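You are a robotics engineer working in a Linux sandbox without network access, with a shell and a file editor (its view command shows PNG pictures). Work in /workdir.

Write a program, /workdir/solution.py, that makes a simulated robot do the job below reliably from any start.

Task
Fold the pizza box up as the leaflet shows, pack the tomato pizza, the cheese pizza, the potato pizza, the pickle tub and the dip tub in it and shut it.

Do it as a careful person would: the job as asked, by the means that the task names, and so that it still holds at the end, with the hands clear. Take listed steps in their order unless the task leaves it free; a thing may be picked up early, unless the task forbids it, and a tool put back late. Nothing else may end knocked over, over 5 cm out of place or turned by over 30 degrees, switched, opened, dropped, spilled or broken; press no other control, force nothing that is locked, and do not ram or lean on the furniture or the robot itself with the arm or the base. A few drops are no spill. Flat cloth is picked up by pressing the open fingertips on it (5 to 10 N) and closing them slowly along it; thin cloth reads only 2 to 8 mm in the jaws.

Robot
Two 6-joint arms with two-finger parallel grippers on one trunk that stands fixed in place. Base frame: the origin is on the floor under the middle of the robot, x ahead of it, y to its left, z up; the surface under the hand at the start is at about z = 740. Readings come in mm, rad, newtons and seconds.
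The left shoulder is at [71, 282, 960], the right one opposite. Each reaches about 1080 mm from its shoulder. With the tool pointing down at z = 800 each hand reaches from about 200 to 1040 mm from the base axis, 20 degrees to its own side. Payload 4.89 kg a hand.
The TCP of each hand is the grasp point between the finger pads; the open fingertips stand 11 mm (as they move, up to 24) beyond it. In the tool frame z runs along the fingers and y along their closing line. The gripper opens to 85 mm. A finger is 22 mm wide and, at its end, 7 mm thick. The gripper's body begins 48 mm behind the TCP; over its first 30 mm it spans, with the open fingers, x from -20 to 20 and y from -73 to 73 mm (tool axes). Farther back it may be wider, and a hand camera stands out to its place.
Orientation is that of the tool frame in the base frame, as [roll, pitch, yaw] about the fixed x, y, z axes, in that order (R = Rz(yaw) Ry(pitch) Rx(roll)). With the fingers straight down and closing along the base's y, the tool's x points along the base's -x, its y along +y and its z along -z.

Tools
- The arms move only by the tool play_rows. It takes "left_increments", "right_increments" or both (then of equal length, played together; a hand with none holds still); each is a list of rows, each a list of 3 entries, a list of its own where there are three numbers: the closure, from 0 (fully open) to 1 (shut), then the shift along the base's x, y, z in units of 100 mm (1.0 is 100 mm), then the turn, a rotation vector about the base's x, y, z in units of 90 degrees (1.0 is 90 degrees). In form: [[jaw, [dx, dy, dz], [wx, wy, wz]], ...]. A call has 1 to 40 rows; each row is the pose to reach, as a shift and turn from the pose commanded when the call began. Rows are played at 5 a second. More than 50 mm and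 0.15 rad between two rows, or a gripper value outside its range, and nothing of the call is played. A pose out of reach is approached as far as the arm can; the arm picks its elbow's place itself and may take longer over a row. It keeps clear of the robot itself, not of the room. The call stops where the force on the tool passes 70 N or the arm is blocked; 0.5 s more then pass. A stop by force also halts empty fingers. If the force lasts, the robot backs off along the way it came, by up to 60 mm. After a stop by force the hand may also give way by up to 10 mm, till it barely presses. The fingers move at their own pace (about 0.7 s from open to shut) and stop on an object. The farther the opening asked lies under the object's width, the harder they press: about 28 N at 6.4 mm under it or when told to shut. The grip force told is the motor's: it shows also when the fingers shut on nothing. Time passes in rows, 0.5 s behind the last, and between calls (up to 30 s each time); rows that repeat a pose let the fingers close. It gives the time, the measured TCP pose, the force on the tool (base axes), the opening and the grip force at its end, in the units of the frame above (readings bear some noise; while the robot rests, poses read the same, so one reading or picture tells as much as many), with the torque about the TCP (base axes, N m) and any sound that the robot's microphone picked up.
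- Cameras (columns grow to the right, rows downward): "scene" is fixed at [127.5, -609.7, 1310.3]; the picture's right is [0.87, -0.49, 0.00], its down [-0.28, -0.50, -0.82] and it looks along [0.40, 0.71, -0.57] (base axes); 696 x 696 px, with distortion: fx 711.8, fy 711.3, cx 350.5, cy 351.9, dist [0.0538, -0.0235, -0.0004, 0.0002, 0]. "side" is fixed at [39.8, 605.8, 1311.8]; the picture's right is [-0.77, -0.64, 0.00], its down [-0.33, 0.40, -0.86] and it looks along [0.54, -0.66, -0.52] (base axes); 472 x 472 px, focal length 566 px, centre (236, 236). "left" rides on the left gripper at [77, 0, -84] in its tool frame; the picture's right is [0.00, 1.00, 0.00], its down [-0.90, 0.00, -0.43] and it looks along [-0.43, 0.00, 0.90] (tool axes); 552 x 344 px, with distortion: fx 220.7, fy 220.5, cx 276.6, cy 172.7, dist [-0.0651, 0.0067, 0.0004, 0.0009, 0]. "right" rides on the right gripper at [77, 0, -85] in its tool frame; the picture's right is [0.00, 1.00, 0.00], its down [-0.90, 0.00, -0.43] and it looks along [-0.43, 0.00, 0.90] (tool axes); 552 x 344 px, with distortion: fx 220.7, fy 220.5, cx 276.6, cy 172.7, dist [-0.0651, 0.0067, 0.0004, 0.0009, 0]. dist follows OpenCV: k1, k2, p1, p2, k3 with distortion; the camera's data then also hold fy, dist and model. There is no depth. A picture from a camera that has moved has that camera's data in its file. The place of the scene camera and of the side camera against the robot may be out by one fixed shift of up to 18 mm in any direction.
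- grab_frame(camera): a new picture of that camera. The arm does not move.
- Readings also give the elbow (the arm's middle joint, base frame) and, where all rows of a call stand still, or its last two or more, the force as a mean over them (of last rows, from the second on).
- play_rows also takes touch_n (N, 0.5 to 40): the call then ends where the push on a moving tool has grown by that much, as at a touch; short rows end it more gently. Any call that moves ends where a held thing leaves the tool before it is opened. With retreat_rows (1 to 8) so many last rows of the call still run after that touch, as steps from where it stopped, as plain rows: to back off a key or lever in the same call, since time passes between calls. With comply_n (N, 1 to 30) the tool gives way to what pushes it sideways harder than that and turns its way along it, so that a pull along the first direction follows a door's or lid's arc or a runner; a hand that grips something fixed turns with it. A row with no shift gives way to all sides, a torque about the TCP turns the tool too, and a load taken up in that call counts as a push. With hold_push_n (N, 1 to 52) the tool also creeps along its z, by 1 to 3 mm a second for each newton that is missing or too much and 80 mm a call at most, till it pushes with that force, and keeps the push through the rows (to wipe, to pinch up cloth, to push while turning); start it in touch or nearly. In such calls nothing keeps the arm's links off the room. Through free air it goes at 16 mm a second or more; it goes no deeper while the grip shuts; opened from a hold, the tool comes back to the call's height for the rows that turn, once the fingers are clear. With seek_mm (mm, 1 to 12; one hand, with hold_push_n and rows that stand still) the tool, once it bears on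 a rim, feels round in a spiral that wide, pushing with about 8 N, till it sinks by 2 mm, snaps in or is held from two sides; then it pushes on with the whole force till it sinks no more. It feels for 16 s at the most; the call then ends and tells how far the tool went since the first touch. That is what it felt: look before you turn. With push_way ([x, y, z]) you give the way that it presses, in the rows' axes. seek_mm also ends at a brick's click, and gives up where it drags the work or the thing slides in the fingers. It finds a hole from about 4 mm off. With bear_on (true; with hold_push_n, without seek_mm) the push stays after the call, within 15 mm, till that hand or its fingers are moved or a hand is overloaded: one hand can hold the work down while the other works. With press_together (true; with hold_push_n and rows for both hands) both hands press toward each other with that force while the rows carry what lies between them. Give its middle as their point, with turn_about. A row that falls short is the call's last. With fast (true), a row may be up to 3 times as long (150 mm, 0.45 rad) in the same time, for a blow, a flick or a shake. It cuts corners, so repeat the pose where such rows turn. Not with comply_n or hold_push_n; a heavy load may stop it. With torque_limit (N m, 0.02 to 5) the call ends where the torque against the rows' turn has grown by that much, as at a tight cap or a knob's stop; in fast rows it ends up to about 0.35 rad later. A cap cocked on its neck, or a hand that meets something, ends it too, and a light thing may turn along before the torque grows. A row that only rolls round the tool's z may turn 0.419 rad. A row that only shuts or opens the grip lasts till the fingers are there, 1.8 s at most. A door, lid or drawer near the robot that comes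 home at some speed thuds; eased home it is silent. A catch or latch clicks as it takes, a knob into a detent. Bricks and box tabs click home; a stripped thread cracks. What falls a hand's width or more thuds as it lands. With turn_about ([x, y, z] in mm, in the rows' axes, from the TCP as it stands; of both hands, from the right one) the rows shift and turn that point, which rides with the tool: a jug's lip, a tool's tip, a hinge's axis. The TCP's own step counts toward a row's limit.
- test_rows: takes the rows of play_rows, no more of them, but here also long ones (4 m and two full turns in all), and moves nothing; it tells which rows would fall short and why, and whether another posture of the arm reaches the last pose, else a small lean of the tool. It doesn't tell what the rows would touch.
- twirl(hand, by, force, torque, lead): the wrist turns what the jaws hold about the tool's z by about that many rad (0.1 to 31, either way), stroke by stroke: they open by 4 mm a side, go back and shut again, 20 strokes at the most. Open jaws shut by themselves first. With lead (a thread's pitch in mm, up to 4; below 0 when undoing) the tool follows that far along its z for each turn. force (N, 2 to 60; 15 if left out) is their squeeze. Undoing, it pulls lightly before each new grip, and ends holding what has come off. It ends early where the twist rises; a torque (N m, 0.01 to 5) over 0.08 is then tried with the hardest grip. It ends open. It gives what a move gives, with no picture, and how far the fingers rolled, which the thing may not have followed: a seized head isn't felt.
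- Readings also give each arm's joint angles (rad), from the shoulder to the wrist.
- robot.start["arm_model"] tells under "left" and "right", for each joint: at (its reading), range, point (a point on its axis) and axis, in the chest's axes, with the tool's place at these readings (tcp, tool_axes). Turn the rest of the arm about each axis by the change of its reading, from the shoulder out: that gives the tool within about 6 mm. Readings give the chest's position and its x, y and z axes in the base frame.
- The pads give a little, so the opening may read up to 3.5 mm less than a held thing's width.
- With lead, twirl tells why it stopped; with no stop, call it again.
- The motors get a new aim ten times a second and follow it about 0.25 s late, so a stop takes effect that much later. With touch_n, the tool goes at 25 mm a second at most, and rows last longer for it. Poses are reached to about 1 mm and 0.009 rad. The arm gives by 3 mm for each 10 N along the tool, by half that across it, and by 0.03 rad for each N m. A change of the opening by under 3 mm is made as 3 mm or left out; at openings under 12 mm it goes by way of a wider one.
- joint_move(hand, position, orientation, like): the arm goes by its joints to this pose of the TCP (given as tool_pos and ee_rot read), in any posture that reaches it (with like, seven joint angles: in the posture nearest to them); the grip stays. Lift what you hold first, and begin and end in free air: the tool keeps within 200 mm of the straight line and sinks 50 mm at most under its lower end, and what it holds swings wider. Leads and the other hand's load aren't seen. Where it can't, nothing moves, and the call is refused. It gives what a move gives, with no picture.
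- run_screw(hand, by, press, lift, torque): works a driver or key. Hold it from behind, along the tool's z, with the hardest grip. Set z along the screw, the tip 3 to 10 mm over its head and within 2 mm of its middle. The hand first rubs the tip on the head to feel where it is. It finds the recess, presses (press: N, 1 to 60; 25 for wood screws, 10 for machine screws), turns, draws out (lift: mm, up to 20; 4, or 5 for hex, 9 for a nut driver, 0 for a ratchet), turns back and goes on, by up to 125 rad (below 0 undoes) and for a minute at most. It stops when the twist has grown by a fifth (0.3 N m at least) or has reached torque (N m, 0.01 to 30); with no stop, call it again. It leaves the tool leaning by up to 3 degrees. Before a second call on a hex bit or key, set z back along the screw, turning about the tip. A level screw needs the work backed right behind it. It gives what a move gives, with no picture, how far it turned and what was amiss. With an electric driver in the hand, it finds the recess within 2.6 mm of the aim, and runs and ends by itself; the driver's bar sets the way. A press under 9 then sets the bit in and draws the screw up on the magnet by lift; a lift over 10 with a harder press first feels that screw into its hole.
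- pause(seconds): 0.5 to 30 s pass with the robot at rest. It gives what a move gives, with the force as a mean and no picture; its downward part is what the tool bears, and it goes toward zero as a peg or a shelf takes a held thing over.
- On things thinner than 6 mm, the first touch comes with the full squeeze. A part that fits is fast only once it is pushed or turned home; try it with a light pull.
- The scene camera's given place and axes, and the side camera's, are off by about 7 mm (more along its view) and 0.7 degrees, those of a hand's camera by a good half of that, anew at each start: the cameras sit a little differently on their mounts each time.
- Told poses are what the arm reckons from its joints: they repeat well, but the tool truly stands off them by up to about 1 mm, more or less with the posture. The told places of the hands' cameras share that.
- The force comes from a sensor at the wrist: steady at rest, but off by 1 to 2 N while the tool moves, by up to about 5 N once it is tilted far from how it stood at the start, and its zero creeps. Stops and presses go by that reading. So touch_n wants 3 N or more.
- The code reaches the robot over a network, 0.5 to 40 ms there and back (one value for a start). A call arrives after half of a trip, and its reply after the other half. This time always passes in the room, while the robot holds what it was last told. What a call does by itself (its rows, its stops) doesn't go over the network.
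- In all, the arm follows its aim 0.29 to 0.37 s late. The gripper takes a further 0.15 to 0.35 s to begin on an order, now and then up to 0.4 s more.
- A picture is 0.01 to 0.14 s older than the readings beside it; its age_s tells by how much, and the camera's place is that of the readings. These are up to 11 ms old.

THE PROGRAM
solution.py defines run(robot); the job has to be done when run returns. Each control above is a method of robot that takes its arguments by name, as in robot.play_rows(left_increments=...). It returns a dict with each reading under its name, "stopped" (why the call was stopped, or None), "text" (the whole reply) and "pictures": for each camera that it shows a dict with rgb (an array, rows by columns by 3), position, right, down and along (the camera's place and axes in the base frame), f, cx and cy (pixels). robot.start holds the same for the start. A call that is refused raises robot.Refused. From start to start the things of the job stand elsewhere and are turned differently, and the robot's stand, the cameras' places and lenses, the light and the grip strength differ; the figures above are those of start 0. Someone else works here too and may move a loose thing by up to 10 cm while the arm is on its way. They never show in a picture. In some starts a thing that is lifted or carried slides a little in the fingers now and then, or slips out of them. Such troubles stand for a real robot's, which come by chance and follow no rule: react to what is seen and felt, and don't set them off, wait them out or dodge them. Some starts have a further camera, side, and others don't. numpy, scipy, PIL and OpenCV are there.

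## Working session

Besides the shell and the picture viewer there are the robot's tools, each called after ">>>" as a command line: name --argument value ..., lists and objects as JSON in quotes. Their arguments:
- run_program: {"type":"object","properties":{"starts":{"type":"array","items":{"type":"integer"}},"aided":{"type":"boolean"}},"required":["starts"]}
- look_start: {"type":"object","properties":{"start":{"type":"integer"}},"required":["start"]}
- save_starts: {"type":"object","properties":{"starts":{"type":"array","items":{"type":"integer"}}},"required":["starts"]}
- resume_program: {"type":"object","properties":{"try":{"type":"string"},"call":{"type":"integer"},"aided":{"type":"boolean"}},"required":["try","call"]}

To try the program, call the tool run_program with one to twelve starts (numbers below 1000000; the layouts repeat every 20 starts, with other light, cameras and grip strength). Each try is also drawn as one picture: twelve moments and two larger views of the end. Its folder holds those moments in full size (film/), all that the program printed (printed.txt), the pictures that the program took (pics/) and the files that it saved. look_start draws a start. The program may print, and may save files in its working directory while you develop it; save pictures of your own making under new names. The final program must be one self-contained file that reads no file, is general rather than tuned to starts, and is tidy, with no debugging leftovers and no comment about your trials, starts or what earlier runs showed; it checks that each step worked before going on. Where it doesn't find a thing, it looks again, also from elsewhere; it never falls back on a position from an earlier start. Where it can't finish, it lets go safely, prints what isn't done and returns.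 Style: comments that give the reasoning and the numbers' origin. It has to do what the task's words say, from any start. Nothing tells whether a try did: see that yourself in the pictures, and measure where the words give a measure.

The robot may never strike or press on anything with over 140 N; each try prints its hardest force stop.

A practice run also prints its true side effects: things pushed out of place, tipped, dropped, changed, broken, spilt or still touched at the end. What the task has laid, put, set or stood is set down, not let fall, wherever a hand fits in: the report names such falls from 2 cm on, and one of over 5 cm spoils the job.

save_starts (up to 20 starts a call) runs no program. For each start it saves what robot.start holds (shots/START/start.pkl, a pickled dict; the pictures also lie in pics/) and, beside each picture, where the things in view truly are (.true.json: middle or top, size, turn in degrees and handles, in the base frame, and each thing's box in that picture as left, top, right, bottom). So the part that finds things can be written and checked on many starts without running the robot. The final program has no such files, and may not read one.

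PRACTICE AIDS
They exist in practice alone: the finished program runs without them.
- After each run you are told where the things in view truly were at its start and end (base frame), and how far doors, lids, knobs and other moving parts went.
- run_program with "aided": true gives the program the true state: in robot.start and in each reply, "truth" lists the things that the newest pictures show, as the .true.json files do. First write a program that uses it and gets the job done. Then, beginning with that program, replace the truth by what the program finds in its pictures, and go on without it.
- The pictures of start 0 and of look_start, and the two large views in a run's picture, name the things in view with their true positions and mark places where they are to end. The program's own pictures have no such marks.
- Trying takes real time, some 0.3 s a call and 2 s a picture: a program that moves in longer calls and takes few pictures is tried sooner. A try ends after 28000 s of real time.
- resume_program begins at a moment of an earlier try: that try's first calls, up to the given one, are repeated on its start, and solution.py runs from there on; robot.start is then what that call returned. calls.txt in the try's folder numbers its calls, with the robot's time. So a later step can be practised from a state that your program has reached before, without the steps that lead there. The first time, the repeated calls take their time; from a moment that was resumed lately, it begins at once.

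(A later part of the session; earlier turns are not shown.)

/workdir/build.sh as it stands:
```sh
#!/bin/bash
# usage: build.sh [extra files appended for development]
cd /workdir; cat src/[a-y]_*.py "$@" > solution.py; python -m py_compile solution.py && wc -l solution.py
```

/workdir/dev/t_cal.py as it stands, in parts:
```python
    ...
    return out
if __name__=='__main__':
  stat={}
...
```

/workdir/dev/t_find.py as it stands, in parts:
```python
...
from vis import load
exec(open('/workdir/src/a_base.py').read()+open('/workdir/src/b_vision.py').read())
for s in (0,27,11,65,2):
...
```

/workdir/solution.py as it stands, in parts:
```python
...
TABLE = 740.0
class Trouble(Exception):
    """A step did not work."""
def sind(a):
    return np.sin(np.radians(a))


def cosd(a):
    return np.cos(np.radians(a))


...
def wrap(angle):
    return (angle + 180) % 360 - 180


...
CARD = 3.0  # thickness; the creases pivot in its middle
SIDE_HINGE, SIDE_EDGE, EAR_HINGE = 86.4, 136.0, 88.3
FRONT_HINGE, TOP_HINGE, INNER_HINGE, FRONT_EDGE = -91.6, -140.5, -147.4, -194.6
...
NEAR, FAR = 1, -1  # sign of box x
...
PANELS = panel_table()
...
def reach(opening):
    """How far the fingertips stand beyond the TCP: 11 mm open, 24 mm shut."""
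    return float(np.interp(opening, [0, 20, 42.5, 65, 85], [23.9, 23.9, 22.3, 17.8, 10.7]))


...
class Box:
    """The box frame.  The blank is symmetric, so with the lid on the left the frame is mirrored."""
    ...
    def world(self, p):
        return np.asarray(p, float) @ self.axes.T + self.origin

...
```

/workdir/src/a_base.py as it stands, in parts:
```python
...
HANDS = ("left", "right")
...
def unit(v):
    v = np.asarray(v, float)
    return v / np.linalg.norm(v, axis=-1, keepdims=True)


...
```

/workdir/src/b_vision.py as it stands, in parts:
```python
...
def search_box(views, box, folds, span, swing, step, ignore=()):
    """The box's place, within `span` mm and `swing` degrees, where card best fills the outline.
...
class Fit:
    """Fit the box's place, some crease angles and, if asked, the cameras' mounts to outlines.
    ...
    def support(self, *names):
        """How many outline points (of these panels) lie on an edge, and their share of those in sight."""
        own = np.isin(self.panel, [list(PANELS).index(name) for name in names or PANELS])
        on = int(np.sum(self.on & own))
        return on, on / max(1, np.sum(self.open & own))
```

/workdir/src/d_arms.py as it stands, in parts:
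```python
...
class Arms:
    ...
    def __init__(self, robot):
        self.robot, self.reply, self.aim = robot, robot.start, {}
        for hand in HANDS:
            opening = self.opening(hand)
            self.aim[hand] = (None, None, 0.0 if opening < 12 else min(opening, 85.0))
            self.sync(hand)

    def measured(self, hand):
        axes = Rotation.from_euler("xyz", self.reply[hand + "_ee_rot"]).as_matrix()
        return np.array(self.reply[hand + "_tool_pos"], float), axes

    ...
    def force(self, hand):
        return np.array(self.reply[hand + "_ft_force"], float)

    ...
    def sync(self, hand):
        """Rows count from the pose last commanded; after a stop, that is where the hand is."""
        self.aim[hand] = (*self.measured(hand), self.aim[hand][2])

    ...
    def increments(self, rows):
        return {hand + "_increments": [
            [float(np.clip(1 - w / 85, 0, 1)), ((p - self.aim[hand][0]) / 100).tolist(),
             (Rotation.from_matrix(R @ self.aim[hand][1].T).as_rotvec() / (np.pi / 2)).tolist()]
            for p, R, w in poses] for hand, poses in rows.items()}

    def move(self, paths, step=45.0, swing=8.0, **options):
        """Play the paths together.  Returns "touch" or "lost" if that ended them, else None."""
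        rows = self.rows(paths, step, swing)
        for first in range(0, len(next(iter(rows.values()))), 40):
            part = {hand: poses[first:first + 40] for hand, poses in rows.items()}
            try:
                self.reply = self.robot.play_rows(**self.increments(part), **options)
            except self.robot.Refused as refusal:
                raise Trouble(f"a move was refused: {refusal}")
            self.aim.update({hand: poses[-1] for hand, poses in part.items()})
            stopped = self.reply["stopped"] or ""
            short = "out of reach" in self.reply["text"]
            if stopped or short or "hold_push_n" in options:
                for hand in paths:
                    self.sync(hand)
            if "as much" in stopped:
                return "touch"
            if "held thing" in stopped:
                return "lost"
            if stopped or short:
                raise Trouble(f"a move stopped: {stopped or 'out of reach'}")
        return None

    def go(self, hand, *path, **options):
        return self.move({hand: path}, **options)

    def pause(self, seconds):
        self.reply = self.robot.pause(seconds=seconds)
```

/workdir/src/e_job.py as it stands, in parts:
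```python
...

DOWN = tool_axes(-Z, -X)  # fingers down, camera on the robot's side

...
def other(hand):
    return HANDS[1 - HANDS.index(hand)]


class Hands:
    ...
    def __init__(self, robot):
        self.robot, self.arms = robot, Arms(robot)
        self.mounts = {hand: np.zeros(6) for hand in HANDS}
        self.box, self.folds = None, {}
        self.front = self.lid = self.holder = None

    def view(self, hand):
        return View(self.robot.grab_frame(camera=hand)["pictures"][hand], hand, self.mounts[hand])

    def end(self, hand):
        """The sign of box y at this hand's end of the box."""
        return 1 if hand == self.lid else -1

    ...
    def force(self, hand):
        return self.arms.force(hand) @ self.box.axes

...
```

>>> run_program --starts '[57,79,65,11]' --aided true

```text
start 57: the program ran to its end; ended at 54 s after 41 calls; force stops 0; side effects: none; picture: runs/046_start57/film.png
truly, at the start (base frame, mm): pizza box middle [539.0, -31.0, 741.0], turned 151.0 degrees; tomato pizza middle [762.0, 76.0, 750.0], turned -131.0 degrees; pizza box inside top [538.0, -33.0, 743.0], turned 151.0 degrees; cheese pizza middle [772.0, -31.0, 750.0], turned -175.0 degrees; potato pizza middle [756.0, -135.0, 750.0], turned 139.0 degrees; pickle tub middle [700.0, 183.0, 750.0], turned 69.0 degrees; dip tub middle [662.0, -303.0, 750.0], turned -118.0 degrees; pizza box right front ear middle [498.0, 125.0, 741.0], turned to -0.0 degrees (shut 90.0, open 0.0); pizza box wall top middle [608.0, 95.0, 741.0], turned to -0.0 degrees (shut 90.0, open 0.0); pizza box inner wall middle [622.0, 119.0, 741.0], turned to 0.0 degrees (shut 90.0, open 0.0); pizza box front wall middle [595.0, 71.0, 741.0], turned to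 -0.0 degrees (shut 90.0, open 0.0); pizza box right side middle [441.0, 23.0, 741.0], turned to 0.0 degrees (shut 90.0, open 0.0); pizza box left lid wing middle [515.0, -282.0, 741.0], turned to 0.0 degrees (shut 90.0, open 0.0); pizza box left back ear middle [579.0, -186.0, 741.0], turned to 0.0 degrees (shut 90.0, open 0.0); pizza box left front ear middle [693.0, 18.0, 741.0], turned to -0.0 degrees (shut 90.0, open 0.0); small croquette middle [520.0, -465.0, 759.0], turned -90.0 degrees
truly, at the end (base frame, mm): pizza box middle [539.0, -31.0, 741.0], turned 151.0 degrees; tomato pizza middle [762.0, 76.0, 750.0], turned -131.0 degrees; pizza box inside top [538.0, -33.0, 743.0], turned 151.0 degrees; cheese pizza middle [772.0, -31.0, 750.0], turned -175.0 degrees; potato pizza middle [756.0, -135.0, 750.0], turned 139.0 degrees; pickle tub middle [700.0, 183.0, 750.0], turned 69.0 degrees; dip tub middle [662.0, -303.0, 750.0], turned -118.0 degrees; pizza box left back ear middle [579.0, -186.0, 741.0], turned to 0.0 degrees (shut 90.0, open 0.0); pizza box left lid wing middle [515.0, -282.0, 741.0], turned to 0.0 degrees (shut 90.0, open 0.0); small croquette middle [520.0, -465.0, 759.0], turned -90.0 degrees; potato rack middle [652.0, 475.0, 765.0], turned -90.0 degrees; pizza box left side middle [636.0, -85.0, 741.0], turned to 0.0 degrees (shut 90.0, open 0.0); pizza box lid middle [428.0, -230.0, 741.0], turned to 0.0 degrees (shut 90.0, open 0.0); pizza box back wall middle [482.0, -133.0, 741.0], turned to -0.0 degrees (shut 90.0, open 0.0); sauce tub middle [632.0, -570.0, 755.0], turned -90.0 degrees; chicken bite middle [442.0, -460.0, 758.0], turned -90.0 degrees
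truly, parts that move: pizza box right front ear turns from 90 (shut) to 0 (open) degrees: -0 at the start, -0 to -0 on the way, -0 at the end; pizza box wall top turns from 90 (shut) to 0 (open) degrees: -0 at the start, -0 to -0 on the way, -0 at the end; pizza box inner wall turns from 90 (shut) to 0 (open) degrees: 0 at the start, 0 to 0 on the way, 0 at the end; pizza box front wall turns from 90 (shut) to 0 (open) degrees: -0 at the start, -0 to -0 on the way, -0 at the end; pizza box right side turns from 90 (shut) to 0 (open) degrees: 0 at the start, 0 to 0 on the way, 0 at the end; pizza box left lid wing turns from 90 (shut) to 0 (open) degrees: 0 at the start, 0 to 0 on the way, 0 at the end; pizza box left back ear turns from 90 (shut) to 0 (open) degrees: 0 at the start, 0 to 0 on the way, 0 at the end; pizza box left front ear turns from 90 (shut) to 0 (open) degrees: -0 at the start, -0 to -0 on the way, -0 at the end
[538.9 -31.7 151. ] [539.0, -31.0, 741.0] 151.0 8.0 18.8

start 79: the program ran to its end; ended at 57 s after 41 calls; force stops 0; side effects: none; picture: runs/046_start79/film.png
truly, at the start (base frame, mm): pizza box middle [526.0, 68.0, 741.0], turned -172.0 degrees; tomato pizza middle [735.0, 172.0, 750.0], turned 91.0 degrees; pizza box inside top [526.0, 66.0, 743.0], turned -172.0 degrees; cheese pizza middle [799.0, 72.0, 750.0], turned -28.0 degrees; potato pizza middle [797.0, -24.0, 750.0], turned -160.0 degrees; pickle tub middle [748.0, 293.0, 750.0], turned 5.0 degrees; dip tub middle [741.0, -189.0, 750.0], turned -171.0 degrees; pizza box left front ear middle [620.0, 200.0, 741.0], turned to -0.0 degrees (shut 90.0, open 0.0); pizza box inner wall middle [502.0, 238.0, 741.0], turned to 0.0 degrees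 (shut 90.0, open 0.0); pizza box wall top middle [506.0, 211.0, 741.0], turned to -0.0 degrees (shut 90.0, open 0.0); pizza box front wall middle [510.0, 183.0, 741.0], turned to -0.0 degrees (shut 90.0, open 0.0); pizza box left side middle [636.0, 84.0, 741.0], turned to 0.0 degrees (shut 90.0, open 0.0); pizza box right front ear middle [400.0, 169.0, 741.0], turned to -0.0 degrees (shut 90.0, open 0.0); pizza box lid middle [558.0, -157.0, 741.0], turned to 0.0 degrees (shut 90.0, open 0.0); pizza box lid flap middle [573.0, -262.0, 741.0], turned to 0.0 degrees (shut 90.0, open 0.0); pizza box left lid wing middle [659.0, -146.0, 741.0], turned to 0.0 degrees (shut 90.0, open 0.0)
truly, at the end (base frame, mm): pizza box middle [526.0, 68.0, 741.0], turned -172.0 degrees; tomato pizza middle [735.0, 172.0, 750.0], turned 91.0 degrees; pizza box inside top [526.0, 66.0, 743.0], turned -172.0 degrees; cheese pizza middle [799.0, 72.0, 750.0], turned -28.0 degrees; potato pizza middle [797.0, -24.0, 750.0], turned -160.0 degrees; pickle tub middle [748.0, 293.0, 750.0], turned 5.0 degrees; dip tub middle [741.0, -189.0, 750.0], turned -171.0 degrees; pizza box left lid wing middle [659.0, -146.0, 741.0], turned to 0.0 degrees (shut 90.0, open 0.0); pizza box left back ear middle [652.0, -31.0, 741.0], turned to 0.0 degrees (shut 90.0, open 0.0); pizza box lid flap middle [573.0, -262.0, 741.0], turned to 0.0 degrees (shut 90.0, open 0.0); pizza box lid middle [558.0, -157.0, 741.0], turned to 0.0 degrees (shut 90.0, open 0.0); pizza box inner wall middle [502.0, 238.0, 741.0], turned to 0.0 degrees (shut 90.0, open 0.0); small croquette middle [570.0, -365.0, 759.0], turned -90.0 degrees; pizza box back wall middle [542.0, -47.0, 741.0], turned to -0.0 degrees (shut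 90.0, open 0.0); pizza box wall top middle [506.0, 211.0, 741.0], turned to -0.0 degrees (shut 90.0, open 0.0); pizza box front wall middle [510.0, 183.0, 741.0], turned to -0.0 degrees (shut 90.0, open 0.0)
truly, parts that move: pizza box left front ear turns from 90 (shut) to 0 (open) degrees: -0 at the start, -0 to -0 on the way, -0 at the end; pizza box inner wall turns from 90 (shut) to 0 (open) degrees: 0 at the start, 0 to 0 on the way, 0 at the end; pizza box wall top turns from 90 (shut) to 0 (open) degrees: -0 at the start, -0 to -0 on the way, -0 at the end; pizza box front wall turns from 90 (shut) to 0 (open) degrees: -0 at the start, -0 to -0 on the way, -0 at the end; pizza box left side turns from 90 (shut) to 0 (open) degrees: 0 at the start, 0 to 0 on the way, 0 at the end; pizza box right front ear turns from 90 (shut) to 0 (open) degrees: -0 at the start, -0 to -0 on the way, -0 at the end; pizza box lid turns from 90 (shut) to 0 (open) degrees: 0 at the start, 0 to 0 on the way, 0 at the end; pizza box lid flap turns from 90 (shut) to 0 (open) degrees: 0 at the start, 0 to 0 on the way, 0 at the end
[526.2  67.8 188.2] [526.0, 68.0, 741.0] -172.0 7.9 18.5

start 65: the program ran to its end; ended at 55 s after 41 calls; force stops 0; side effects: none; picture: runs/046_start65/film.png
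truly, at the start (base frame, mm): pizza box middle [507.0, 94.0, 741.0], turned -165.0 degrees; tomato pizza middle [696.0, 180.0, 750.0], turned 115.0 degrees; pizza box inside top [507.0, 92.0, 743.0], turned -165.0 degrees; cheese pizza middle [676.0, 277.0, 750.0], turned -91.0 degrees; potato pizza middle [772.0, -50.0, 750.0], turned -148.0 degrees; pickle tub middle [744.0, 32.0, 750.0], turned -11.0 degrees; dip tub middle [745.0, -145.0, 750.0], turned -101.0 degrees; pizza box left front ear middle [583.0, 236.0, 741.0], turned to -0.0 degrees (shut 90.0, open 0.0); pizza box inner wall middle [461.0, 259.0, 741.0], turned to 0.0 degrees (shut 90.0, open 0.0); pizza box left lid wing middle [665.0, -102.0, 741.0], turned to 0.0 degrees (shut 90.0, open 0.0); pizza box wall top middle [469.0, 233.0, 741.0], turned to -0.0 degrees (shut 90.0, open 0.0); pizza box front wall middle [476.0, 206.0, 741.0], turned to -0.0 degrees (shut 90.0, open 0.0); pizza box left side middle [614.0, 123.0, 741.0], turned to 0.0 degrees (shut 90.0, open 0.0); pizza box lid flap middle [595.0, -228.0, 741.0], turned to 0.0 degrees (shut 90.0, open 0.0); pizza box lid middle [567.0, -125.0, 741.0], turned to 0.0 degrees (shut 90.0, open 0.0); pizza box left back ear middle [645.0, 12.0, 741.0], turned to 0.0 degrees (shut 90.0, open 0.0)
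truly, at the end (base frame, mm): pizza box middle [507.0, 94.0, 741.0], turned -165.0 degrees; tomato pizza middle [696.0, 180.0, 750.0], turned 115.0 degrees; pizza box inside top [507.0, 92.0, 743.0], turned -165.0 degrees; cheese pizza middle [676.0, 277.0, 750.0], turned -91.0 degrees; potato pizza middle [772.0, -50.0, 750.0], turned -148.0 degrees; pickle tub middle [744.0, 32.0, 750.0], turned -11.0 degrees; dip tub middle [745.0, -145.0, 750.0], turned -101.0 degrees; pizza box left lid wing middle [665.0, -102.0, 741.0], turned to 0.0 degrees (shut 90.0, open 0.0); pizza box lid flap middle [595.0, -228.0, 741.0], turned to 0.0 degrees (shut 90.0, open 0.0); pizza box lid middle [567.0, -125.0, 741.0], turned to 0.0 degrees (shut 90.0, open 0.0); pizza box left back ear middle [645.0, 12.0, 741.0], turned to 0.0 degrees (shut 90.0, open 0.0); leaflet middle [931.0, 30.0, 873.0], turned -90.0 degrees; pizza box inner wall middle [461.0, 259.0, 741.0], turned to 0.0 degrees (shut 90.0, open 0.0); pizza box wall top middle [469.0, 233.0, 741.0], turned to -0.0 degrees (shut 90.0, open 0.0); pizza box left front ear middle [583.0, 236.0, 741.0], turned to -0.0 degrees (shut 90.0, open 0.0); pizza box back wall middle [538.0, -18.0, 741.0], turned to -0.0 degrees (shut 90.0, open 0.0)
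truly, parts that move: pizza box left front ear turns from 90 (shut) to 0 (open) degrees: -0 at the start, -0 to -0 on the way, -0 at the end; pizza box inner wall turns from 90 (shut) to 0 (open) degrees: 0 at the start, 0 to 0 on the way, 0 at the end; pizza box left lid wing turns from 90 (shut) to 0 (open) degrees: 0 at the start, 0 to 0 on the way, 0 at the end; pizza box wall top turns from 90 (shut) to 0 (open) degrees: -0 at the start, -0 to -0 on the way, -0 at the end; pizza box front wall turns from 90 (shut) to 0 (open) degrees: -0 at the start, -0 to -0 on the way, -0 at the end; pizza box left side turns from 90 (shut) to 0 (open) degrees: 0 at the start, 0 to 0 on the way, 0 at the end; pizza box lid flap turns from 90 (shut) to 0 (open) degrees: 0 at the start, 0 to 0 on the way, 0 at the end; pizza box lid turns from 90 (shut) to 0 (open) degrees: 0 at the start, 0 to 0 on the way, 0 at the end
[506.8  93.7 195.4] [507.0, 94.0, 741.0] -165.0 7.7 18.0

start 11: the program ran to its end; ended at 53 s after 41 calls; force stops 0; side effects: none; picture: runs/046_start11/film.png
truly, at the start (base frame, mm): pizza box middle [424.0, 160.0, 741.0], turned 7.0 degrees; tomato pizza middle [699.0, 132.0, 750.0], turned 115.0 degrees; pizza box inside top [423.0, 161.0, 743.0], turned 7.0 degrees; cheese pizza middle [646.0, 26.0, 750.0], turned -10.0 degrees; potato pizza middle [597.0, -68.0, 750.0], turned -82.0 degrees; pickle tub middle [720.0, 227.0, 750.0], turned 50.0 degrees; dip tub middle [650.0, -208.0, 750.0], turned -101.0 degrees; cheese potato price card middle [782.0, 518.0, 781.0], turned -90.0 degrees; card holder middle [781.0, 633.0, 811.0], turned -90.0 degrees; potato rack middle [602.0, 575.0, 765.0], turned -90.0 degrees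; slotted block middle [782.0, 575.0, 754.0], turned -90.0 degrees; pizza box right lid wing middle [496.0, 401.0, 741.0], turned to 0.0 degrees (shut 90.0, open 0.0); pizza box right back ear middle [520.0, 288.0, 741.0], turned to 0.0 degrees (shut 90.0, open 0.0); small croquette middle [470.0, -365.0, 759.0], turned -90.0 degrees; leaflet middle [884.0, -21.0, 873.0], turned -90.0 degrees; sauce tub middle [582.0, -470.0, 755.0], turned -90.0 degrees
truly, at the end (base frame, mm): pizza box middle [424.0, 160.0, 741.0], turned 7.0 degrees; tomato pizza middle [699.0, 132.0, 750.0], turned 115.0 degrees; pizza box inside top [423.0, 161.0, 743.0], turned 7.0 degrees; cheese pizza middle [646.0, 26.0, 750.0], turned -10.0 degrees; potato pizza middle [597.0, -68.0, 750.0], turned -82.0 degrees; pickle tub middle [720.0, 227.0, 750.0], turned 50.0 degrees; dip tub middle [650.0, -208.0, 750.0], turned -101.0 degrees; pizza box right lid wing middle [496.0, 401.0, 741.0], turned to 0.0 degrees (shut 90.0, open 0.0); pizza box right back ear middle [520.0, 288.0, 741.0], turned to 0.0 degrees (shut 90.0, open 0.0); pizza box lid middle [396.0, 385.0, 741.0], turned to -0.0 degrees (shut 90.0, open 0.0); small croquette middle [470.0, -365.0, 759.0], turned -90.0 degrees; pizza box lid flap middle [383.0, 491.0, 741.0], turned to 0.0 degrees (shut 90.0, open 0.0); pizza box back wall middle [409.0, 275.0, 741.0], turned to -0.0 degrees (shut 90.0, open 0.0); potato rack middle [602.0, 575.0, 765.0], turned -90.0 degrees; leaflet middle [884.0, -21.0, 873.0], turned -90.0 degrees; round tub lid middle [669.0, -470.0, 745.0], turned -90.0 degrees
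truly, parts that move: pizza box right lid wing turns from 90 (shut) to 0 (open) degrees: 0 at the start, 0 to 0 on the way, 0 at the end; pizza box right back ear turns from 90 (shut) to 0 (open) degrees: 0 at the start, 0 to 0 on the way, 0 at the end; pizza box back wall turns from 90 (shut) to 0 (open) degrees: -0 at the start, -0 to -0 on the way, -0 at the end; pizza box right side turns from 90 (shut) to 0 (open) degrees: -0 at the start, -0 to -0 on the way, -0 at the end; pizza box left side turns from 90 (shut) to 0 (open) degrees: -0 at the start, -0 to -0 on the way, -0 at the end; pizza box front wall turns from 90 (shut) to 0 (open) degrees: -0 at the start, -0 to -0 on the way, -0 at the end; pizza box left back ear turns from 90 (shut) to 0 (open) degrees: 0 at the start, 0 to 0 on the way, 0 at the end; pizza box wall top turns from 90 (shut) to 0 (open) degrees: 0 at the start, 0 to 0 on the way, 0 at the end
[423.4 159.7   6.7] [424.0, 160.0, 741.0] 7.0 7.3 18.8
```

```bash
cd /workdir; cat runs/*/printed.txt | grep -E "^(TXT|STOP)" | sed -E 's/[-0-9.]+/N/g' | cut -c1-330 | sort | uniq -c | sort -rn | head -20; head -5 runs/046_start11/calls.txt
```

```text
     24 TXT ['stops so far: N, the hardest at N N']
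      6 STOP stopped in row N (right hand): the held thing left the tool; the commanded pose is now the measured one
      4 TXT ["stopped in row N (right hand): the force on the tool changed by as much as was asked; the commanded pose now lies on the row's line, as far along as the tool got"]
      4 STOP stopped in row N (right hand): the force on the tool changed by as much as was asked; the commanded pose now lies on the row's line, as far along as the tool got
      4 STOP stopped in row N (right hand): the force on the tool changed by as mu
      3 STOP stopped in row N (left hand): the held thing left the tool; the commanded pose is now the measured one
      2 TXT ['right hand out of reach, approached as far as the arm can: row N (row N: joint N at its end (N is at the shoulder); short by N mm and N rad)']
      2 STOP stopped in row N (left hand): the force on the tool passed its limit at N N (the readings are from after the stop); the commanded pose is now the measured one
      2 STOP stopped in row N (left hand): the force on the tool passed its limit a
      1 TXT ['left hand out of reach, approached as far as the arm can: row N (row N: the arm would meet the other arm; short by N mm and N rad)', 'right hand out of reach, approached as far as the arm can: row N (row N: the arm would meet the other arm; short by N mm and N rad)']
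      1 TXT ['left hand out of reach, approached as far as the arm can: row N (row N: joint N at its end (N is at the shoulder); short by N mm and N rad)']
      1 TXT ['heard: click, click']
      1 STOP stopped in row N (right hand): the force on the tool passed its limit at N N (the readings are from after the stop); the commanded pose is now the measured one
      1 STOP stopped in row N (right hand): the force on the tool changed by as muc
      1 STOP row N (right hand): the force on the tool changed
1 2.5 s play_rows
2 2.6 s grab_frame
3 2.6 s grab_frame
4 12.5 s play_rows
5 12.5 s grab_frame
```

```bash
cd /workdir; python - <<'E'
s=open('src/b_vision.py').read()
s+='''    def score(self):
        return 2 * np.sum(self.on) - np.sum(self.open)

'''
s=s.replace("        return on, on / max(1, np.sum(self.open & own))\n\n    def score","        return on, on / max(1, np.sum(self.open & own))\n\n    def score")
open('src/b_vision.py','w').write(s)
s=open('src/d_arms.py').read()
s=s.replace("self.robot, self.reply, self.aim = robot, robot.start, {}","self.robot, self.reply, self.aim, self.clicks = robot, robot.start, {}, 0")
s=s.replace('''            stopped = self.reply["stopped"] or ""
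''','''            self.clicks += self.reply["text"].count("click")
            stopped = self.reply["stopped"] or ""
''')
open('src/d_arms.py','w').write(s)
s=open('src/e_job.py').read()
s=s.replace("        self.front = self.lid = self.holder = None\n","        self.front = self.lid = self.holder = None\n        self.hold_push, self.hold_zero, self.clamped = 0.0, np.zeros(3), False\n")
s+='''    def raised(self, hand, height):
        """The waypoint straight above the hand at which its fingertips are at least that high."""
        p, R, opening = self.arms.aim[hand]
        return (p + Z * max(0.0, TABLE + height - p[2] - R[2, 2] * reach(opening)),)

    def see(self, views, guesses=({},), free=None, **options):
        """Place the box in the pictures; of several guesses at its creases, keep the best."""
        box = self.box
        for _ in range(2):
            fit = max((Fit(views, box, {**self.folds, **guess}, free, **options) for guess in guesses),
                      key=Fit.score)
            count, share = fit.support()
            if count >= 35 and share > 0.6:
                self.box, self.folds = fit.box, fit.folds
                return fit
            # Someone may have moved it by up to 100 mm.
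            box = search_box(views, self.box, {**self.folds, **guesses[0]}, 110, 20, 10)
        raise Trouble("the box was not recognised")

    def look(self, hand, spots, guesses=({},), free=None, **options):
        """Look down on the box from a spot (box frame); if that fails, also from the next one."""
        views = []
        for spot in spots:
            self.arms.go(hand, self.raised(hand, spot[2] - 90), self.box.pose(spot, opening=85.0))
            self.arms.sync(hand)
            views.append(self.view(hand))
            try:
                return self.see(views, guesses, free, **options)
            except Trouble:
                continue
        raise Trouble("the box was not recognised")

    def withdraw(self, hand, height=200):
        """Up and back to the hand's own end of the box, out of the other hand's way."""
        self.arms.go(hand, self.raised(hand, 100),
                     self.box.pose((0, 60 + self.end(hand) * 270, height)))

    def hold(self, hand, y=20, tilt=30, push=45):
        """Press the base onto the table with shut fingers, leaning away from the other hand."""
        if self.holder == hand:
            return
        if self.holder:
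            was = self.holder
            self.release()
            self.withdraw(was)
        t = self.end(hand)
        along = np.array([0, -t * sind(tilt), -cosd(tilt)])
        self.arms.go(hand, self.raised(hand, 110), self.box.pose((0, t * y, 100), along),
                     self.box.pose((0, t * y, 8), along))
        self.holder, self.hold_push, self.hold_zero = hand, push, self.force(hand)
        self.bear([SAME] * 6)
        if (self.force(hand) - self.hold_zero)[2] < 0.6 * push or abs(self.tip(hand)[2] - 6) > 6:
            raise Trouble("the base is not held")

    def bear(self, path):
        self.arms.go(self.holder, *path, step=3, hold_push_n=self.hold_push, bear_on=True,
                     push_way=[0, 0, -1])

    def brace(self, force):
        """Let the holder push the base sideways against a load to come.

        The arm is far softer (0.35 mm a newton) than the table's grip on the card, so without
        this the table would carry all of the load, and the card would creep.
        """
        for _ in range(2):
            lacking = (force + self.force(self.holder) - self.hold_zero) * [1, 1, 0]
            if np.linalg.norm(lacking) < 3:
                return
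            self.bear([(self.arms.aim[self.holder][0] + self.box.axes @ lacking * 0.35,), SAME])

    def release(self):
        if self.holder:
            self.brace(np.zeros(3))  # a braced finger would drag the box as it lifts
            hand, self.holder = self.holder, None
            self.arms.go(hand, (self.arms.aim[hand][0] + 40 * Z,))
            self.arms.sync(hand)

    def let_go(self):
        """After trouble: open on any card, back off along the fingers, and rise."""
        self.holder, self.clamped = None, False
        for hand in (self.lid or "right", self.front or "left"):
            try:
                self.arms.sync(hand)
                p, R, opening = self.arms.aim[hand]
                if 1.5 < self.arms.opening(hand) < 15:
                    self.arms.go(hand, (p, R, 30.0), SAME)
                self.arms.go(hand, (p - 45 * R[:, 2],))
                self.arms.go(hand, self.raised(hand, 230))
                self.arms.sync(hand)
                if self.box:
                    self.withdraw(hand, 280)
            except Trouble as trouble:
                print(f"The {hand} hand did not get clear: {trouble}.")

    def until(self, what, done, act, tries=4):
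        """Act till the check says done; after trouble, let go and look anew."""
        for attempt in range(tries + 1):
            try:
                if done():
                    return
                if attempt < tries:
                    act(attempt)
            except Trouble as trouble:
                print(f"While trying to {what}: {trouble}.")
                self.let_go()
        raise Trouble(f"could not {what}")

'''
open('src/e_job.py','w').write(s)
E
cat > src/f_tray.py <<'E'

# ------------------------------------------------------------------ leaflet steps 2 to 5: the tray

FINGER = 11.0  # half a finger's width; this narrow side is stiff, the finger's back gives way
FINGER_BACK = 13.0  # half the thickness of the shut fingers, 6 mm from their tips
WALL = SIDE_EDGE - SIDE_HINGE
INNER_WALL = INNER_HINGE - FRONT_EDGE
SIDES = [("side", s) for s in (NEAR, FAR)]
EARS = [("ear", s, t) for s in (NEAR, FAR) for t in (-1, 1)]
CHAIN = ("front", "top", "inner")


def rest_angle(bent):
    """A crease yields from 10 degrees on, and keeps a good half of the rest."""
    return 0.56 * (bent - 10)


def chain_edge(front, knee):
    """The inner wall's free edge.  Of the two creases at the knee, the first bends most."""
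    top = min(0.85 * knee, 88)
    edge = np.array([0, FRONT_HINGE, CARD / 2])
    for length, slope in ((FRONT_HINGE - TOP_HINGE, front), (TOP_HINGE - INNER_HINGE, front + top),
                          (INNER_WALL, front + knee)):
        edge = edge + length * np.array([0, -cosd(slope), sind(slope)])
    return edge


class Tray(Hands):
    def ramp(self, edge, out, slope, lean, depth, camera=X, half=FINGER):
        """The pose of shut fingers that push a panel from below or behind.

        The panel points `out` and rises by `slope`; the fingers lean outward by `lean`.  While
        the panel is flatter than the fingers its edge rests on them, `depth` above their tips;
        after that their tips bear on the panel, `depth` below its edge.
        """
        up, inward = out * sind(lean) + Z * cosd(lean), Z * sind(lean) - out * cosd(lean)
        panel, underside = out * cosd(slope) + Z * sind(slope), out * sind(slope) - Z * cosd(slope)
        tips = edge + underside * CARD / 2 - depth * (up if slope + lean < 90 else panel)
        return self.box.pose(tips - half * inward, -up, camera)

    def look_tray(self, hand, guesses=({},), free=None):
        t = self.end(hand)
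        bent = {name: 8 for name in SIDES + EARS if self.folds.get(name) and self.folds[name] < 75}
        bent.update({name: 6 for name in SIDES if self.folds.get(name)})
        return self.look(hand, [(-25, 20 + t * 170, 230), (20, 20 + t * 230, 280)], guesses,
                         {**bent, **(free or {})})

    def start_fold(self, hand, hinge, out, length, push, camera=X):
        """Raise a panel that lies flat on the table; no finger fits under it.

        The finger's side presses on the cut edge and carries it up by friction along its arc.
        The crease needs 6 N at the edge and card grips with 0.48, hence about 20 N of push; the
        wall would buckle at 26 N.  Returns how far out the edge was felt, against the model.
        """
        arms = self.arms

        def pose(r, z):
            return self.box.pose(hinge + out * (r + FINGER) + Z * z, camera=camera)

        def where():
            tip = self.tip(hand) - hinge
            return tip @ out - FINGER, tip[2]

        self.brace(10 * out)
        # Come down over the card, so that the finger cannot land on food that lies close by.
        arms.go(hand, self.raised(hand, 100), pose(length - 14, 100), pose(length - 14, 30))
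        arms.go(hand, pose(length - 14, 8), pose(length + 6, 7), pose(length + 6, 4), step=15)
        arms.go(hand, pose(length + 6, -5), step=1.5, touch_n=4)
        table = where()[1]
        arms.go(hand, pose(length + 6, table + 0.8), pose(length + 4, table + 0.8))
        zero = self.force(hand)
        if arms.go(hand, pose(length - 8, table + 0.8), step=1.2, touch_n=4) != "touch":
            raise Trouble("the card's edge was not felt")
        edge = where()[0]
        # The arm gives 0.4 mm a newton, and rises a little when it pulls toward the robot.
        r, z = edge - 0.4 * push, table - 0.3 - 0.08 * push * (self.box.axes @ out)[0]
        arms.go(hand, pose(edge + 1, table), pose(r, z), SAME)
        for _ in range(2):
            load, gap = self.force(hand) - zero, where()[1] - table
            # All 3 mm of the edge must be covered, yet the table's friction must not eat the push.
            dz = -gap - 0.4 if gap > 0.25 and load[2] < 1.5 else 0.0
            if load[2] > 3 and table > -3:
                dz = (load[2] - 2) / 3
            dr = 0.3 * (load @ out - push) if abs(load @ out - push) > 0.14 * push else 0.0
            if not dz and not dr:
                break
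            r, z = r + np.clip(dr, -2, 2), z + dz
            arms.go(hand, pose(r, z), SAME)
        radius = r - edge + length
        arms.go(hand, *[pose(edge - length + radius * cosd(a), table + radius * sind(a))
                        for a in np.linspace(0, 58, 6)[1:]])
        caught = (self.force(hand) - zero) @ out > 3
        arms.go(hand, pose(length + 4, 45), step=15)
        self.brace(2 * out)
        return edge - length if caught else None

    def fold_side(self, hand, s):
        """Bend a side wall to about 150 degrees and hold it there: it then rests upright."""
        name, t, out = ("side", s), self.end(hand), s * X
        ears = [("ear", s, end) for end in (-1, 1)]

        def done():
            self.hold(other(hand))
            # Pressed onto the flat end walls by the overbend, the ears are left splayed outward.
            guesses = [{name: a, **{ear: splay for ear in ears}}
                       for a, splay in ((0, 0), (25, 0), (55, 0), (78, -10), (91, -35))]
            self.look_tray(hand, guesses, {name: 10, **{ear: 15 for ear in ears}})
            return self.folds[name] > 86

        def arc(a, shift=0.0):
            # Work in line with the holder while the finger is low, then pass beside its gripper.
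            y = t * np.interp(a, [34, 58], [-12, 52])
            edge = np.array([s * (SIDE_HINGE + shift + WALL * cosd(a)), y, CARD / 2 + WALL * sind(a)])
            return self.ramp(edge, out, a, np.interp(a, [25, 75], [25, 0]), 10)

        def act(attempt):
            start, felt = self.folds[name], 0.0
            if start < 17:
                start = rest_angle(58)
                felt = self.start_fold(hand, np.array([s * SIDE_HINGE, -t * 12, 0]), out, WALL,
                                       20 + min(attempt, 2))
                if felt is None:
                    return
            else:
                self.arms.go(hand, (arc(start, 10)[0] + 70 * Z, arc(start)[1], 0.0))
            # The arm gives under the load, so 164 degrees are asked to get 148.
            angles = np.linspace(start, 164, int((164 - start) / 8) + 2)
            self.arms.go(hand, (arc(start, felt + 10)[0] + 25 * Z, arc(start)[1]), arc(start, felt + 10),
                         *[arc(a, felt) for a in angles], step=20)
            self.arms.pause(7)
            self.arms.go(hand, *[arc(a, felt) for a in range(146, 75, -14)],
                         self.box.pose((s * 125, t * 70, 90)), step=30)

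        self.until("fold a side wall", done, act, tries=5)

    def fold_ear(self, hand, s):
        """Sweep an ear round to 170 degrees, low down, where the side wall is stiffest."""
        t = self.end(hand)
        name = ("ear", s, t)

        def done():
            self.hold(other(hand), y=self.hold_place(other(hand)), tilt=27, push=self.hold_force(hand))
            self.look_tray(hand, [{name: a} for a in (-45, -20, 15, 45, 89)], {name: 10})
            return self.folds[name] > 70

        def behind(a, z=13):
            ear, outer = np.array([-s * sind(a), t * cosd(a), 0]), np.array([s * cosd(a), t * sind(a), 0])
            clear = CARD / 2 + FINGER * abs(outer[0]) + FINGER_BACK * abs(outer[1])
            return self.box.pose(np.array([s * SIDE_HINGE, t * EAR_HINGE, z]) + 38 * ear + clear * outer)

        def act(_):
            start = self.folds[name] - 22
            self.arms.go(hand, behind(start, 85))
            self.arms.go(hand, behind(start, 20), *[behind(a) for a in np.linspace(start + 12, 170, 15)],
                         *[SAME] * 5, behind(140), behind(110), behind(110, 40), behind(110, 90), step=25)

        self.until("fold an ear", done, act, tries=3)

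    def hold_place(self, hand):
        """The lid hand holds far enough back to leave room for rolling the front wall over."""
        return 30 if hand == self.lid else 15

    def hold_force(self, worker):
        return 50 if worker == self.front else 45

    def fold_front(self):
        """Raise the front wall, roll the inner wall over the ears and press its tabs home."""
        hand, arms = self.front, self.arms
        locked = dict(zip(CHAIN, (90, 90, 90)))

        def done():
            self.hold(self.lid, y=self.hold_place(self.lid), tilt=27, push=self.hold_force(hand))
            guesses = [dict(zip(CHAIN, angles)) for angles in (
                (0, 0, 0), (0, 22, 4), (20, 22, 4), (45, 25, 5), (50, 55, 15), (50, 50, 45))]
            self.look_tray(hand, guesses + [locked], {"front": 8, "top": 8})
            if self.folds["front"] > 80:
                self.folds.update(locked)
            return self.folds["front"] > 80

        def rise(front, knee, depth, shift=0.0):
            lean = np.interp(front + knee, [25, 70], [20, 0])
            return self.ramp(chain_edge(front, knee) - shift * Y, -Y, front + knee, lean, depth, -Y)

        def roll(knee):
            # Aiming short of upright drags the front wall back, so that it does not push the ears in.
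            front = np.interp(knee, [20, 60, 100, 135], [91, 82, 82, 90])
            if front + knee < 180:
                return rise(front, knee, 4.2)
            depth = np.interp(knee, [110, 160], [26.2, 15.2])  # now the finger's outer edge bears
            return self.ramp(chain_edge(front, knee), -Y, front + knee, 0, depth, -Y, -FINGER)

        def tuck(angle, radius, lean=10):
            # The tabs scrape over the base; they only slide if the wall is pushed low down.
            bears = (np.array([0, -84.7, 50.4]) + radius * np.array([0, cosd(angle), -sind(angle)])
                     + CARD / 2 * np.array([0, sind(angle), cosd(angle)]))
            return self.box.pose(bears + FINGER * np.array([0, cosd(lean), -sind(lean)]),
                                 np.array([0, -sind(lean), -cosd(lean)]), -Y)

        def act(attempt):
            front, knee = self.folds["front"], self.folds["top"] + self.folds["inner"]
            if 2 * front + knee < 17:
                front, knee = 0, rest_angle(58)
                if self.start_fold(hand, (INNER_HINGE + 3) * Y, -Y, INNER_WALL + 3,
                                   19 + min(attempt, 3), -Y) is None:
                    return
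            else:
                arms.go(hand, (rise(front, knee, 11, 12)[0] + 70 * Z, rise(front, knee, 11)[1], 0.0))
            first = max(knee + 12, 40)
            entry = rise(front, knee, 11, 12)
            arms.go(hand, (entry[0] + 25 * Z, entry[1]), entry, *[
                rise(front + u * (86 - front), knee + min(1, 3 * u) * (first - knee), 11 - 6 * u ** 2)
                for u in np.linspace(0, 1, 14)], step=20)
            arms.go(hand, *[roll(k) for k in np.arange(first + 8, 124, 8)], roll(128), step=8)
            self.brace(12 * Y)
            arms.go(hand, tuck(45, 32, 3), tuck(53, 39, 7), *[tuck(*step) for step in (
                (60, 43), (66, 43), (72, 42), (78, 41), (84, 39.5), (90, 38.5), (95, 38), (101, 38))],
                SAME, SAME, step=8)
            arms.go(hand, tuck(70, 34), self.box.pose((0, -62, 75), camera=-Y), step=20)
            self.brace(np.zeros(3))
            self.seat_tabs()

        self.until("lock the front wall", done, act, tries=6)

    def seat_tabs(self):
        """25 N on the wall's top clicks both tabs into their slots."""
        hand, arms = self.front, self.arms
        arms.go(hand, self.box.pose((0, -80, 75), camera=-Y), self.box.pose((0, -80, 58), camera=-Y))
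        arms.go(hand, *[SAME] * 8, hold_push_n=25, push_way=[0, 0, -1])
        arms.go(hand, (arms.aim[hand][0] + 35 * Z,))
        arms.sync(hand)

    def fold_sides(self):
        # The far wall is near the edge of the arms' reach, so the nearer arm folds the walls.
        spot = self.box.world((-SIDE_EDGE, 0, 0))
        self.worker = "left" if spot[1] > 0 else "right"
        if self.holder != other(self.worker):
            self.withdraw(self.worker)
        for s in (FAR, NEAR):
            self.fold_side(self.worker, s)

    def fold_ears(self):
        for hand in (self.worker, other(self.worker)):
            for s in (NEAR, FAR):
                self.fold_ear(hand, s)

E
cat > src/z_debug.py <<'E'
# ---- development harness (never part of the final program)
import json,pickle,time,base64,traceback
np.set_printoptions(precision=1,suppress=True,linewidth=200)
class Spy:
    def __init__(s,r,n): s.r=r; s.n=n; s.Refused=r.Refused; s.start=r.start; s.T={}; s.t=r.start['t']; s.log=open('log.txt','w',buffering=1)
    def __getattr__(s,k):
        f=getattr(s.r,k)
        def g(**kw):
            out=f(**kw); s.n+=1; s.t=out.get('t',s.t)
            if k=='grab_frame': s.T={t['name'].replace('pizza box ',''):t for t in out.get('truth',[])}
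            return out
        return g
def short(n): return n if isinstance(n,str) else n[0][0]+{1:'N',-1:'F'}[n[1]]+({1:'b',-1:'f'}[n[2]] if len(n)>2 else '')
def truename(n,mirror):
    if isinstance(n,str): return {'front':'front wall','top':'wall top','inner':'inner wall','back':'back wall','lid':'lid','flap':'lid flap'}.get(n)
    lr='right' if (n[1]>0)!=mirror else 'left'
    return lr+' '+('side' if n[0]=='side' else 'lid wing' if n[0]=='wing' else ('back' if n[2]>0 else 'front')+' ear')
def draw(fit):
    out=[]
    for rim,m in zip(fit.rims,fit.misses):
        im=rim.view.rgb.astype(np.uint8).copy()
        for p,f,h,e in zip(rim.pixels,rim.found,rim.hidden,m):
            cv2.circle(im,tuple(int(v) for v in np.round(p)),1,(0,255,0) if f and abs(e)<1.5 else (0,0,255) if h else (255,0,0),-1)
        out.append(im)
    return np.hstack(out)[...,::-1]
def harness(robot,cls,steps,state=None):
    spy=Spy(robot,0); j=cls(spy); L=lambda *a: print(spy.n,'%.0f'%spy.t,*a,file=spy.log)
    if state:
        d=pickle.loads(base64.b64decode(state)); spy.n=d.pop('n'); j.arms.aim=d.pop('aim'); j.arms.clicks=d.pop('clicks'); pl=d.pop('box'); j.__dict__.update(d); j.box=Box(*pl[0],mirror=pl[1])
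    mv=j.arms.move
    def move(paths,**kw):
        import sys
        fr=sys._getframe(1); names=[]
        while fr and len(names)<2:
            if fr.f_code.co_name not in ('go','bear','act','done','<lambda>'): names.append(fr.f_code.co_name)
            elif fr.f_code.co_name in ('act','done') and not names: names.append(fr.f_code.co_qualname.split('.')[1])
            fr=fr.f_back
        res='!'
        try: res=mv(paths,**kw); return res
        finally:
            r=j.arms.reply; ex=[l[:200] for l in r['text'].split('\n') if l.startswith(('heard','stopped in','left hand','right hand')) and 'as much' not in l]
            L(' ',names[0],*['%s %s F%s w%.1f/%.1f'%(h[0],j.tip(h),j.force(h),r[h+'_width'],r[h+'_grip_force']) for h in paths if j.box],'hold %s'%(j.force(j.holder)-j.hold_zero) if j.holder and j.holder not in paths else '',res or '',*ex)
    j.arms.move=move
    def wrap_see(see):
        def f(views,*a,**kw):
            try: fit=see(views,*a,**kw)
            except Trouble: L('SEE failed'); raise
            T=spy.T; tb=T.get('pizza box'); s=''
            if tb: s='err %s'%np.r_[fit.box.place[:2]-tb['centre'][:2],wrap(fit.box.place[2]-tb['yaw'])]
            ang=[]
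            for n in PANELS:
                if n=='base' or n[0]=='tab': continue
                t=T.get(truename(n,fit.box.mirror),{}).get('now'); e=fit.folds.get(n,0)
                if abs(e)>1 or t is not None and abs(t)>1: ang.append('%s=%.0f/%s'%(short(n),e,'?' if t is None else '%.0f'%t))
            L('SEE',fit.box.place,s,'n=%d %.2f'%fit.support(),' '.join(ang)); cv2.imwrite('see_%03d.png'%spy.n,draw(fit)); return fit
        return f
    j.see=wrap_see(j.see); j.L=L; j.spy=spy
    try:
        for name in steps:
            if j.box:
                d={k:v for k,v in j.__dict__.items() if k not in ('robot','arms','see','L','spy')}; d.update(n=spy.n,aim=j.arms.aim,clicks=j.arms.clicks,box=(j.box.place,j.box.mirror))
                open('state_%s.txt'%name,'w').write(str(spy.n)+'\n'+base64.b64encode(pickle.dumps(d)).decode())
            L('STEP',name); getattr(j,name)()
        d={k:v for k,v in j.__dict__.items() if k not in ('robot','arms','see','L','spy')}; d.update(n=spy.n,aim=j.arms.aim,clicks=j.arms.clicks,box=(j.box.place,j.box.mirror))
        open('state_end.txt','w').write(str(spy.n)+'\n'+base64.b64encode(pickle.dumps(d)).decode())
        print('ALL DONE',spy.n,'calls')
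    except Trouble as e: print('FAILED in',name,e); L('FAILED',e)
    return j
E
cat > dev/r_tray.py <<'E'
def run(robot): harness(robot,Tray,['survey','fold_sides','fold_ears','fold_front'])
E
./build.sh src/z_debug.py dev/r_tray.py; python -m pyflakes solution.py 2>&1 | head
```

```text
946 solution.py
python3.13: No module named pyflakes
```

```bash
cd /workdir; cat > dev/stub.py <<'E'
"""dry run: python dev/stub.py CLASS step,step starts..."""
import sys,json,glob,pickle
exec(''.join(open(f).read() for f in sorted(glob.glob('/workdir/src/[a-y]_*.py'))))
np.set_printoptions(precision=2,suppress=True,linewidth=200)
def truth(s):
    T={}
    for k in (s,s+20,s+40,s+60):
        for f in glob.glob(f'/workdir/shots/{k}/pics/*.true.json'):
            for t in json.load(open(f))['things']: T.setdefault(t['name'],t)
    return T
class Arm:
    def __init__(s,m):
        k=[0,1,3,4,5,6]; s.q0=np.array(m['at'])[k]; s.q=s.q0.copy(); s.rng=np.array(m['range'])[k]; s.P=np.array(m['point'])[k]+[0,0,960]; s.A=unit(np.array(m['axis'])[k]); s.tcp=np.array(m['tcp'])+[0,0,960]; s.R=np.array(m['tool_axes']).T
    def fk(s,q):
        R=np.eye(3); t=np.zeros(3); P=[];A=[]
        Qs=Rotation.from_rotvec(s.A*(q-s.q0)[:,None]).as_matrix()
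        for p,a,Q in zip(s.P,s.A,Qs):
            P.append(R@p+t); A.append(R@a); t=R@(p-Q@p)+t; R=R@Q
        return R@s.tcp+t,R@s.R,np.array(P),np.array(A)
    def ik(s,p,R):
        q=s.q.copy()
        for i in range(25):
            c,C,P,A=s.fk(q); e=np.r_[p-c,300*Rotation.from_matrix(R@C.T).as_rotvec()]
            if np.linalg.norm(e)<.5: break
            J=np.c_[np.cross(A,c-P),300*A].T; d=np.linalg.solve(J.T@J+20*np.eye(6),J.T@e); q=np.clip(q+d*min(1,.3/np.abs(d).max()),*s.rng.T)
        s.q=q; s.J=P; s.c=c; s.C=C; return np.linalg.norm(e)
def segdist(a,b,c,d):
    u=np.linspace(0,1,7)[:,None]; return np.linalg.norm((a+u*(b-a))[:,None]-(c+u*(d-c))[None],axis=2).min()
class Stub:
    class Refused(Exception): pass
    def __init__(s,n):
        s.start=pickle.load(open(f'/workdir/shots/{n}/start.pkl','rb')); s.r=dict(s.start); s.arm={h:Arm(s.start['arm_model'][h]) for h in HANDS}; s.T=truth(n); s.t=0; s.bad={}; s.step=''; s.worst={}
        b=s.T['pizza box']; s.box=Box(*b['centre'][:2],b['yaw'])
        for h in HANDS: s.arm[h].ik(s.arm[h].tcp,s.arm[h].R)
    def note(s,k,v):
        f=sys._getframe(2)
        while f and f.f_code.co_name in ('go','move','play_rows','bear'): f=f.f_back
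        s.worst[k]=min(s.worst.get(k,(1e9,)),(round(float(v),2),f.f_code.co_qualname.replace('.<locals>','').split('.',1)[-1]+':%d'%f.f_lineno))
    def play_rows(s,**kw):
        r=s.r=dict(s.r,stopped=None,text=''); base={h:(np.array(r[h+'_tool_pos']),Rotation.from_euler('xyz',r[h+'_ee_rot'])) for h in HANDS}
        n=max(len(kw.get(h+'_increments',[])) for h in HANDS); assert 1<=n<=40; s.t+=.2*n+.6; last={h:(np.zeros(3),Rotation.identity()) for h in HANDS}
        for i in range(n):
            for h in HANDS:
                if h+'_increments' not in kw: continue
                j,d,w=kw[h+'_increments'][i]; d=100*np.array(d); W=Rotation.from_rotvec(np.array(w)*np.pi/2)
                assert np.linalg.norm(d-last[h][0])<=50 and (W*last[h][1].inv()).magnitude()<=.15 and 0<=j<=1; last[h]=d,W
                p=base[h][0]+d; R=W*base[h][1]; a=s.arm[h]; e=a.ik(p,R.as_matrix())
                s.note('err',-e); s.note('limit',np.min(np.minimum(a.q-a.rng[:,0],a.rng[:,1]-a.q))); s.note('wristx',min(a.J[4][0],a.J[5][0])); s.note('wrist5',abs(np.sin(a.q[4]))); s.note('axis',np.hypot(*(a.J[4]-a.J[0])[:2])); s.note('wristz',min(a.J[3][2],a.J[4][2])-740)
                r[h+'_tool_pos']=list(p); r[h+'_ee_rot']=list(R.as_euler('xyz')); r[h+'_width']=max(85*(1-j),s.gap if j>.99 else 0)
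                if 'hold_push_n' in kw: r[h+'_ft_force']=[0,0,kw['hold_push_n']]
                else: r[h+'_ft_force']=[0,0,0]
            a,b=s.arm.values(); S=lambda a:[(a.J[3],a.J[4]),(a.J[4],a.J[5]),(a.J[5],a.c-110*a.C[:,2])]
            s.note('arms',min(segdist(*u,*v) for u in S(a) for v in S(b)))
        if 'touch_n' in kw and s.touch: r['stopped']='as much'
        return r
    gap=0; touch=True
    def pause(s,seconds): s.t+=seconds; return s.r
    def grab_frame(s,camera): return {'pictures':{camera:s.start['pictures'][camera]}}
if __name__=='__main__':
    for n in map(int,sys.argv[3:]):
        r=Stub(n); j=globals()[sys.argv[1]](r)
        exec(open('/workdir/dev/stub_patch.py').read())
        for st in sys.argv[2].split(','): getattr(j,st)()
        print(n,'t=%.0f'%r.t,' '.join('%s %s@%s'%(k,*v) for k,v in r.worst.items() if v[0]<{'err':-1,'limit':.25,'wristx':230,'wrist5':.35,'axis':230,'arms':150,'wristz':150}[k]))
E
cat > dev/stub_patch.py <<'E'
j.box=r.box; j.front,j.lid=HANDS[::-1] if j.box.mirror else HANDS
class F:
    def support(s,*a): return 100,1.
def see(views,guesses=({},),free=None,**kw):
    j.folds={**j.folds,**guesses[-1 if j.after else 0]}; return F()
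j.see=see; j.after=False
def until(what,done,act,tries=4):
    j.after=False; done(); act(0); j.after=True; done()
j.until=until
sf=j.start_fold
j.start_fold=lambda *a: sf(*a) or 0.
E
python dev/stub.py Tray fold_sides,fold_ears,fold_front $(seq 0 19)
```

```text
0 t=180 limit 0.1@fold_side.act:760 wristx 154.64@fold_side.act:760 axis 206.66@fold_side.act:760 arms 121.06@fold_front.act:847
1 t=180 limit 0.24@fold_ear.act:786 wristx 127.33@fold_side.act:760 arms 121.02@fold_front.act:847
2 t=179 wristx 193.13@fold_side.act:760 arms 121.01@fold_front.act:847
3 t=171 wristx 225.33@fold_side.act:760 arms 121.06@fold_front.act:847
4 t=179 arms 121.04@fold_front.act:847
5 t=179 wristx 195.16@fold_side.act:760 arms 121.05@fold_front.act:847
6 t=180 wristx 197.27@fold_side.act:760 arms 121.08@fold_front.act:847
7 t=180 limit 0.16@fold_front.act:842 wristx 188.76@fold_side.act:760 axis 220.26@fold_front.act:842 arms 121.07@fold_front.act:847
8 t=179 limit 0.2@fold_side.act:760 wristx 165.87@fold_side.act:760 arms 121.02@fold_front.act:847
9 t=179 limit 0.15@fold_side.act:760 wristx 163.27@fold_side.act:760 axis 223.33@fold_side.act:760 arms 121.02@fold_front.act:847
10 t=178 limit 0.21@fold_side.act:760 wristx 123.05@fold_side.act:760 arms 121.02@fold_front.act:847
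11 t=173 limit 0.11@fold_ear.act:786 wristx 103.44@fold_side.act:760 axis 199.95@fold_ear.act:786 arms 121.1@fold_front.act:847
12 t=179 arms 121.05@fold_front.act:847
13 t=173 wristx 167.94@fold_side.act:760 axis 204.75@look:549 arms 121.04@fold_front.act:847
14 t=179 wristx 150.69@fold_side.act:760 arms 121.03@fold_front.act:847
15 t=179 limit 0.19@fold_side.act:760 wristx 201.96@fold_side.act:760 arms 121.05@fold_front.act:847
16 t=172 wristx 162.9@fold_side.act:760 arms 121.04@fold_front.act:847
17 t=172 arms 121.06@fold_front.act:847
18 t=179 wristx 123.18@fold_side.act:760 arms 121.06@fold_front.act:847
19 t=179 wristx 205.48@fold_side.act:760 arms 121.04@fold_front.act:847
```

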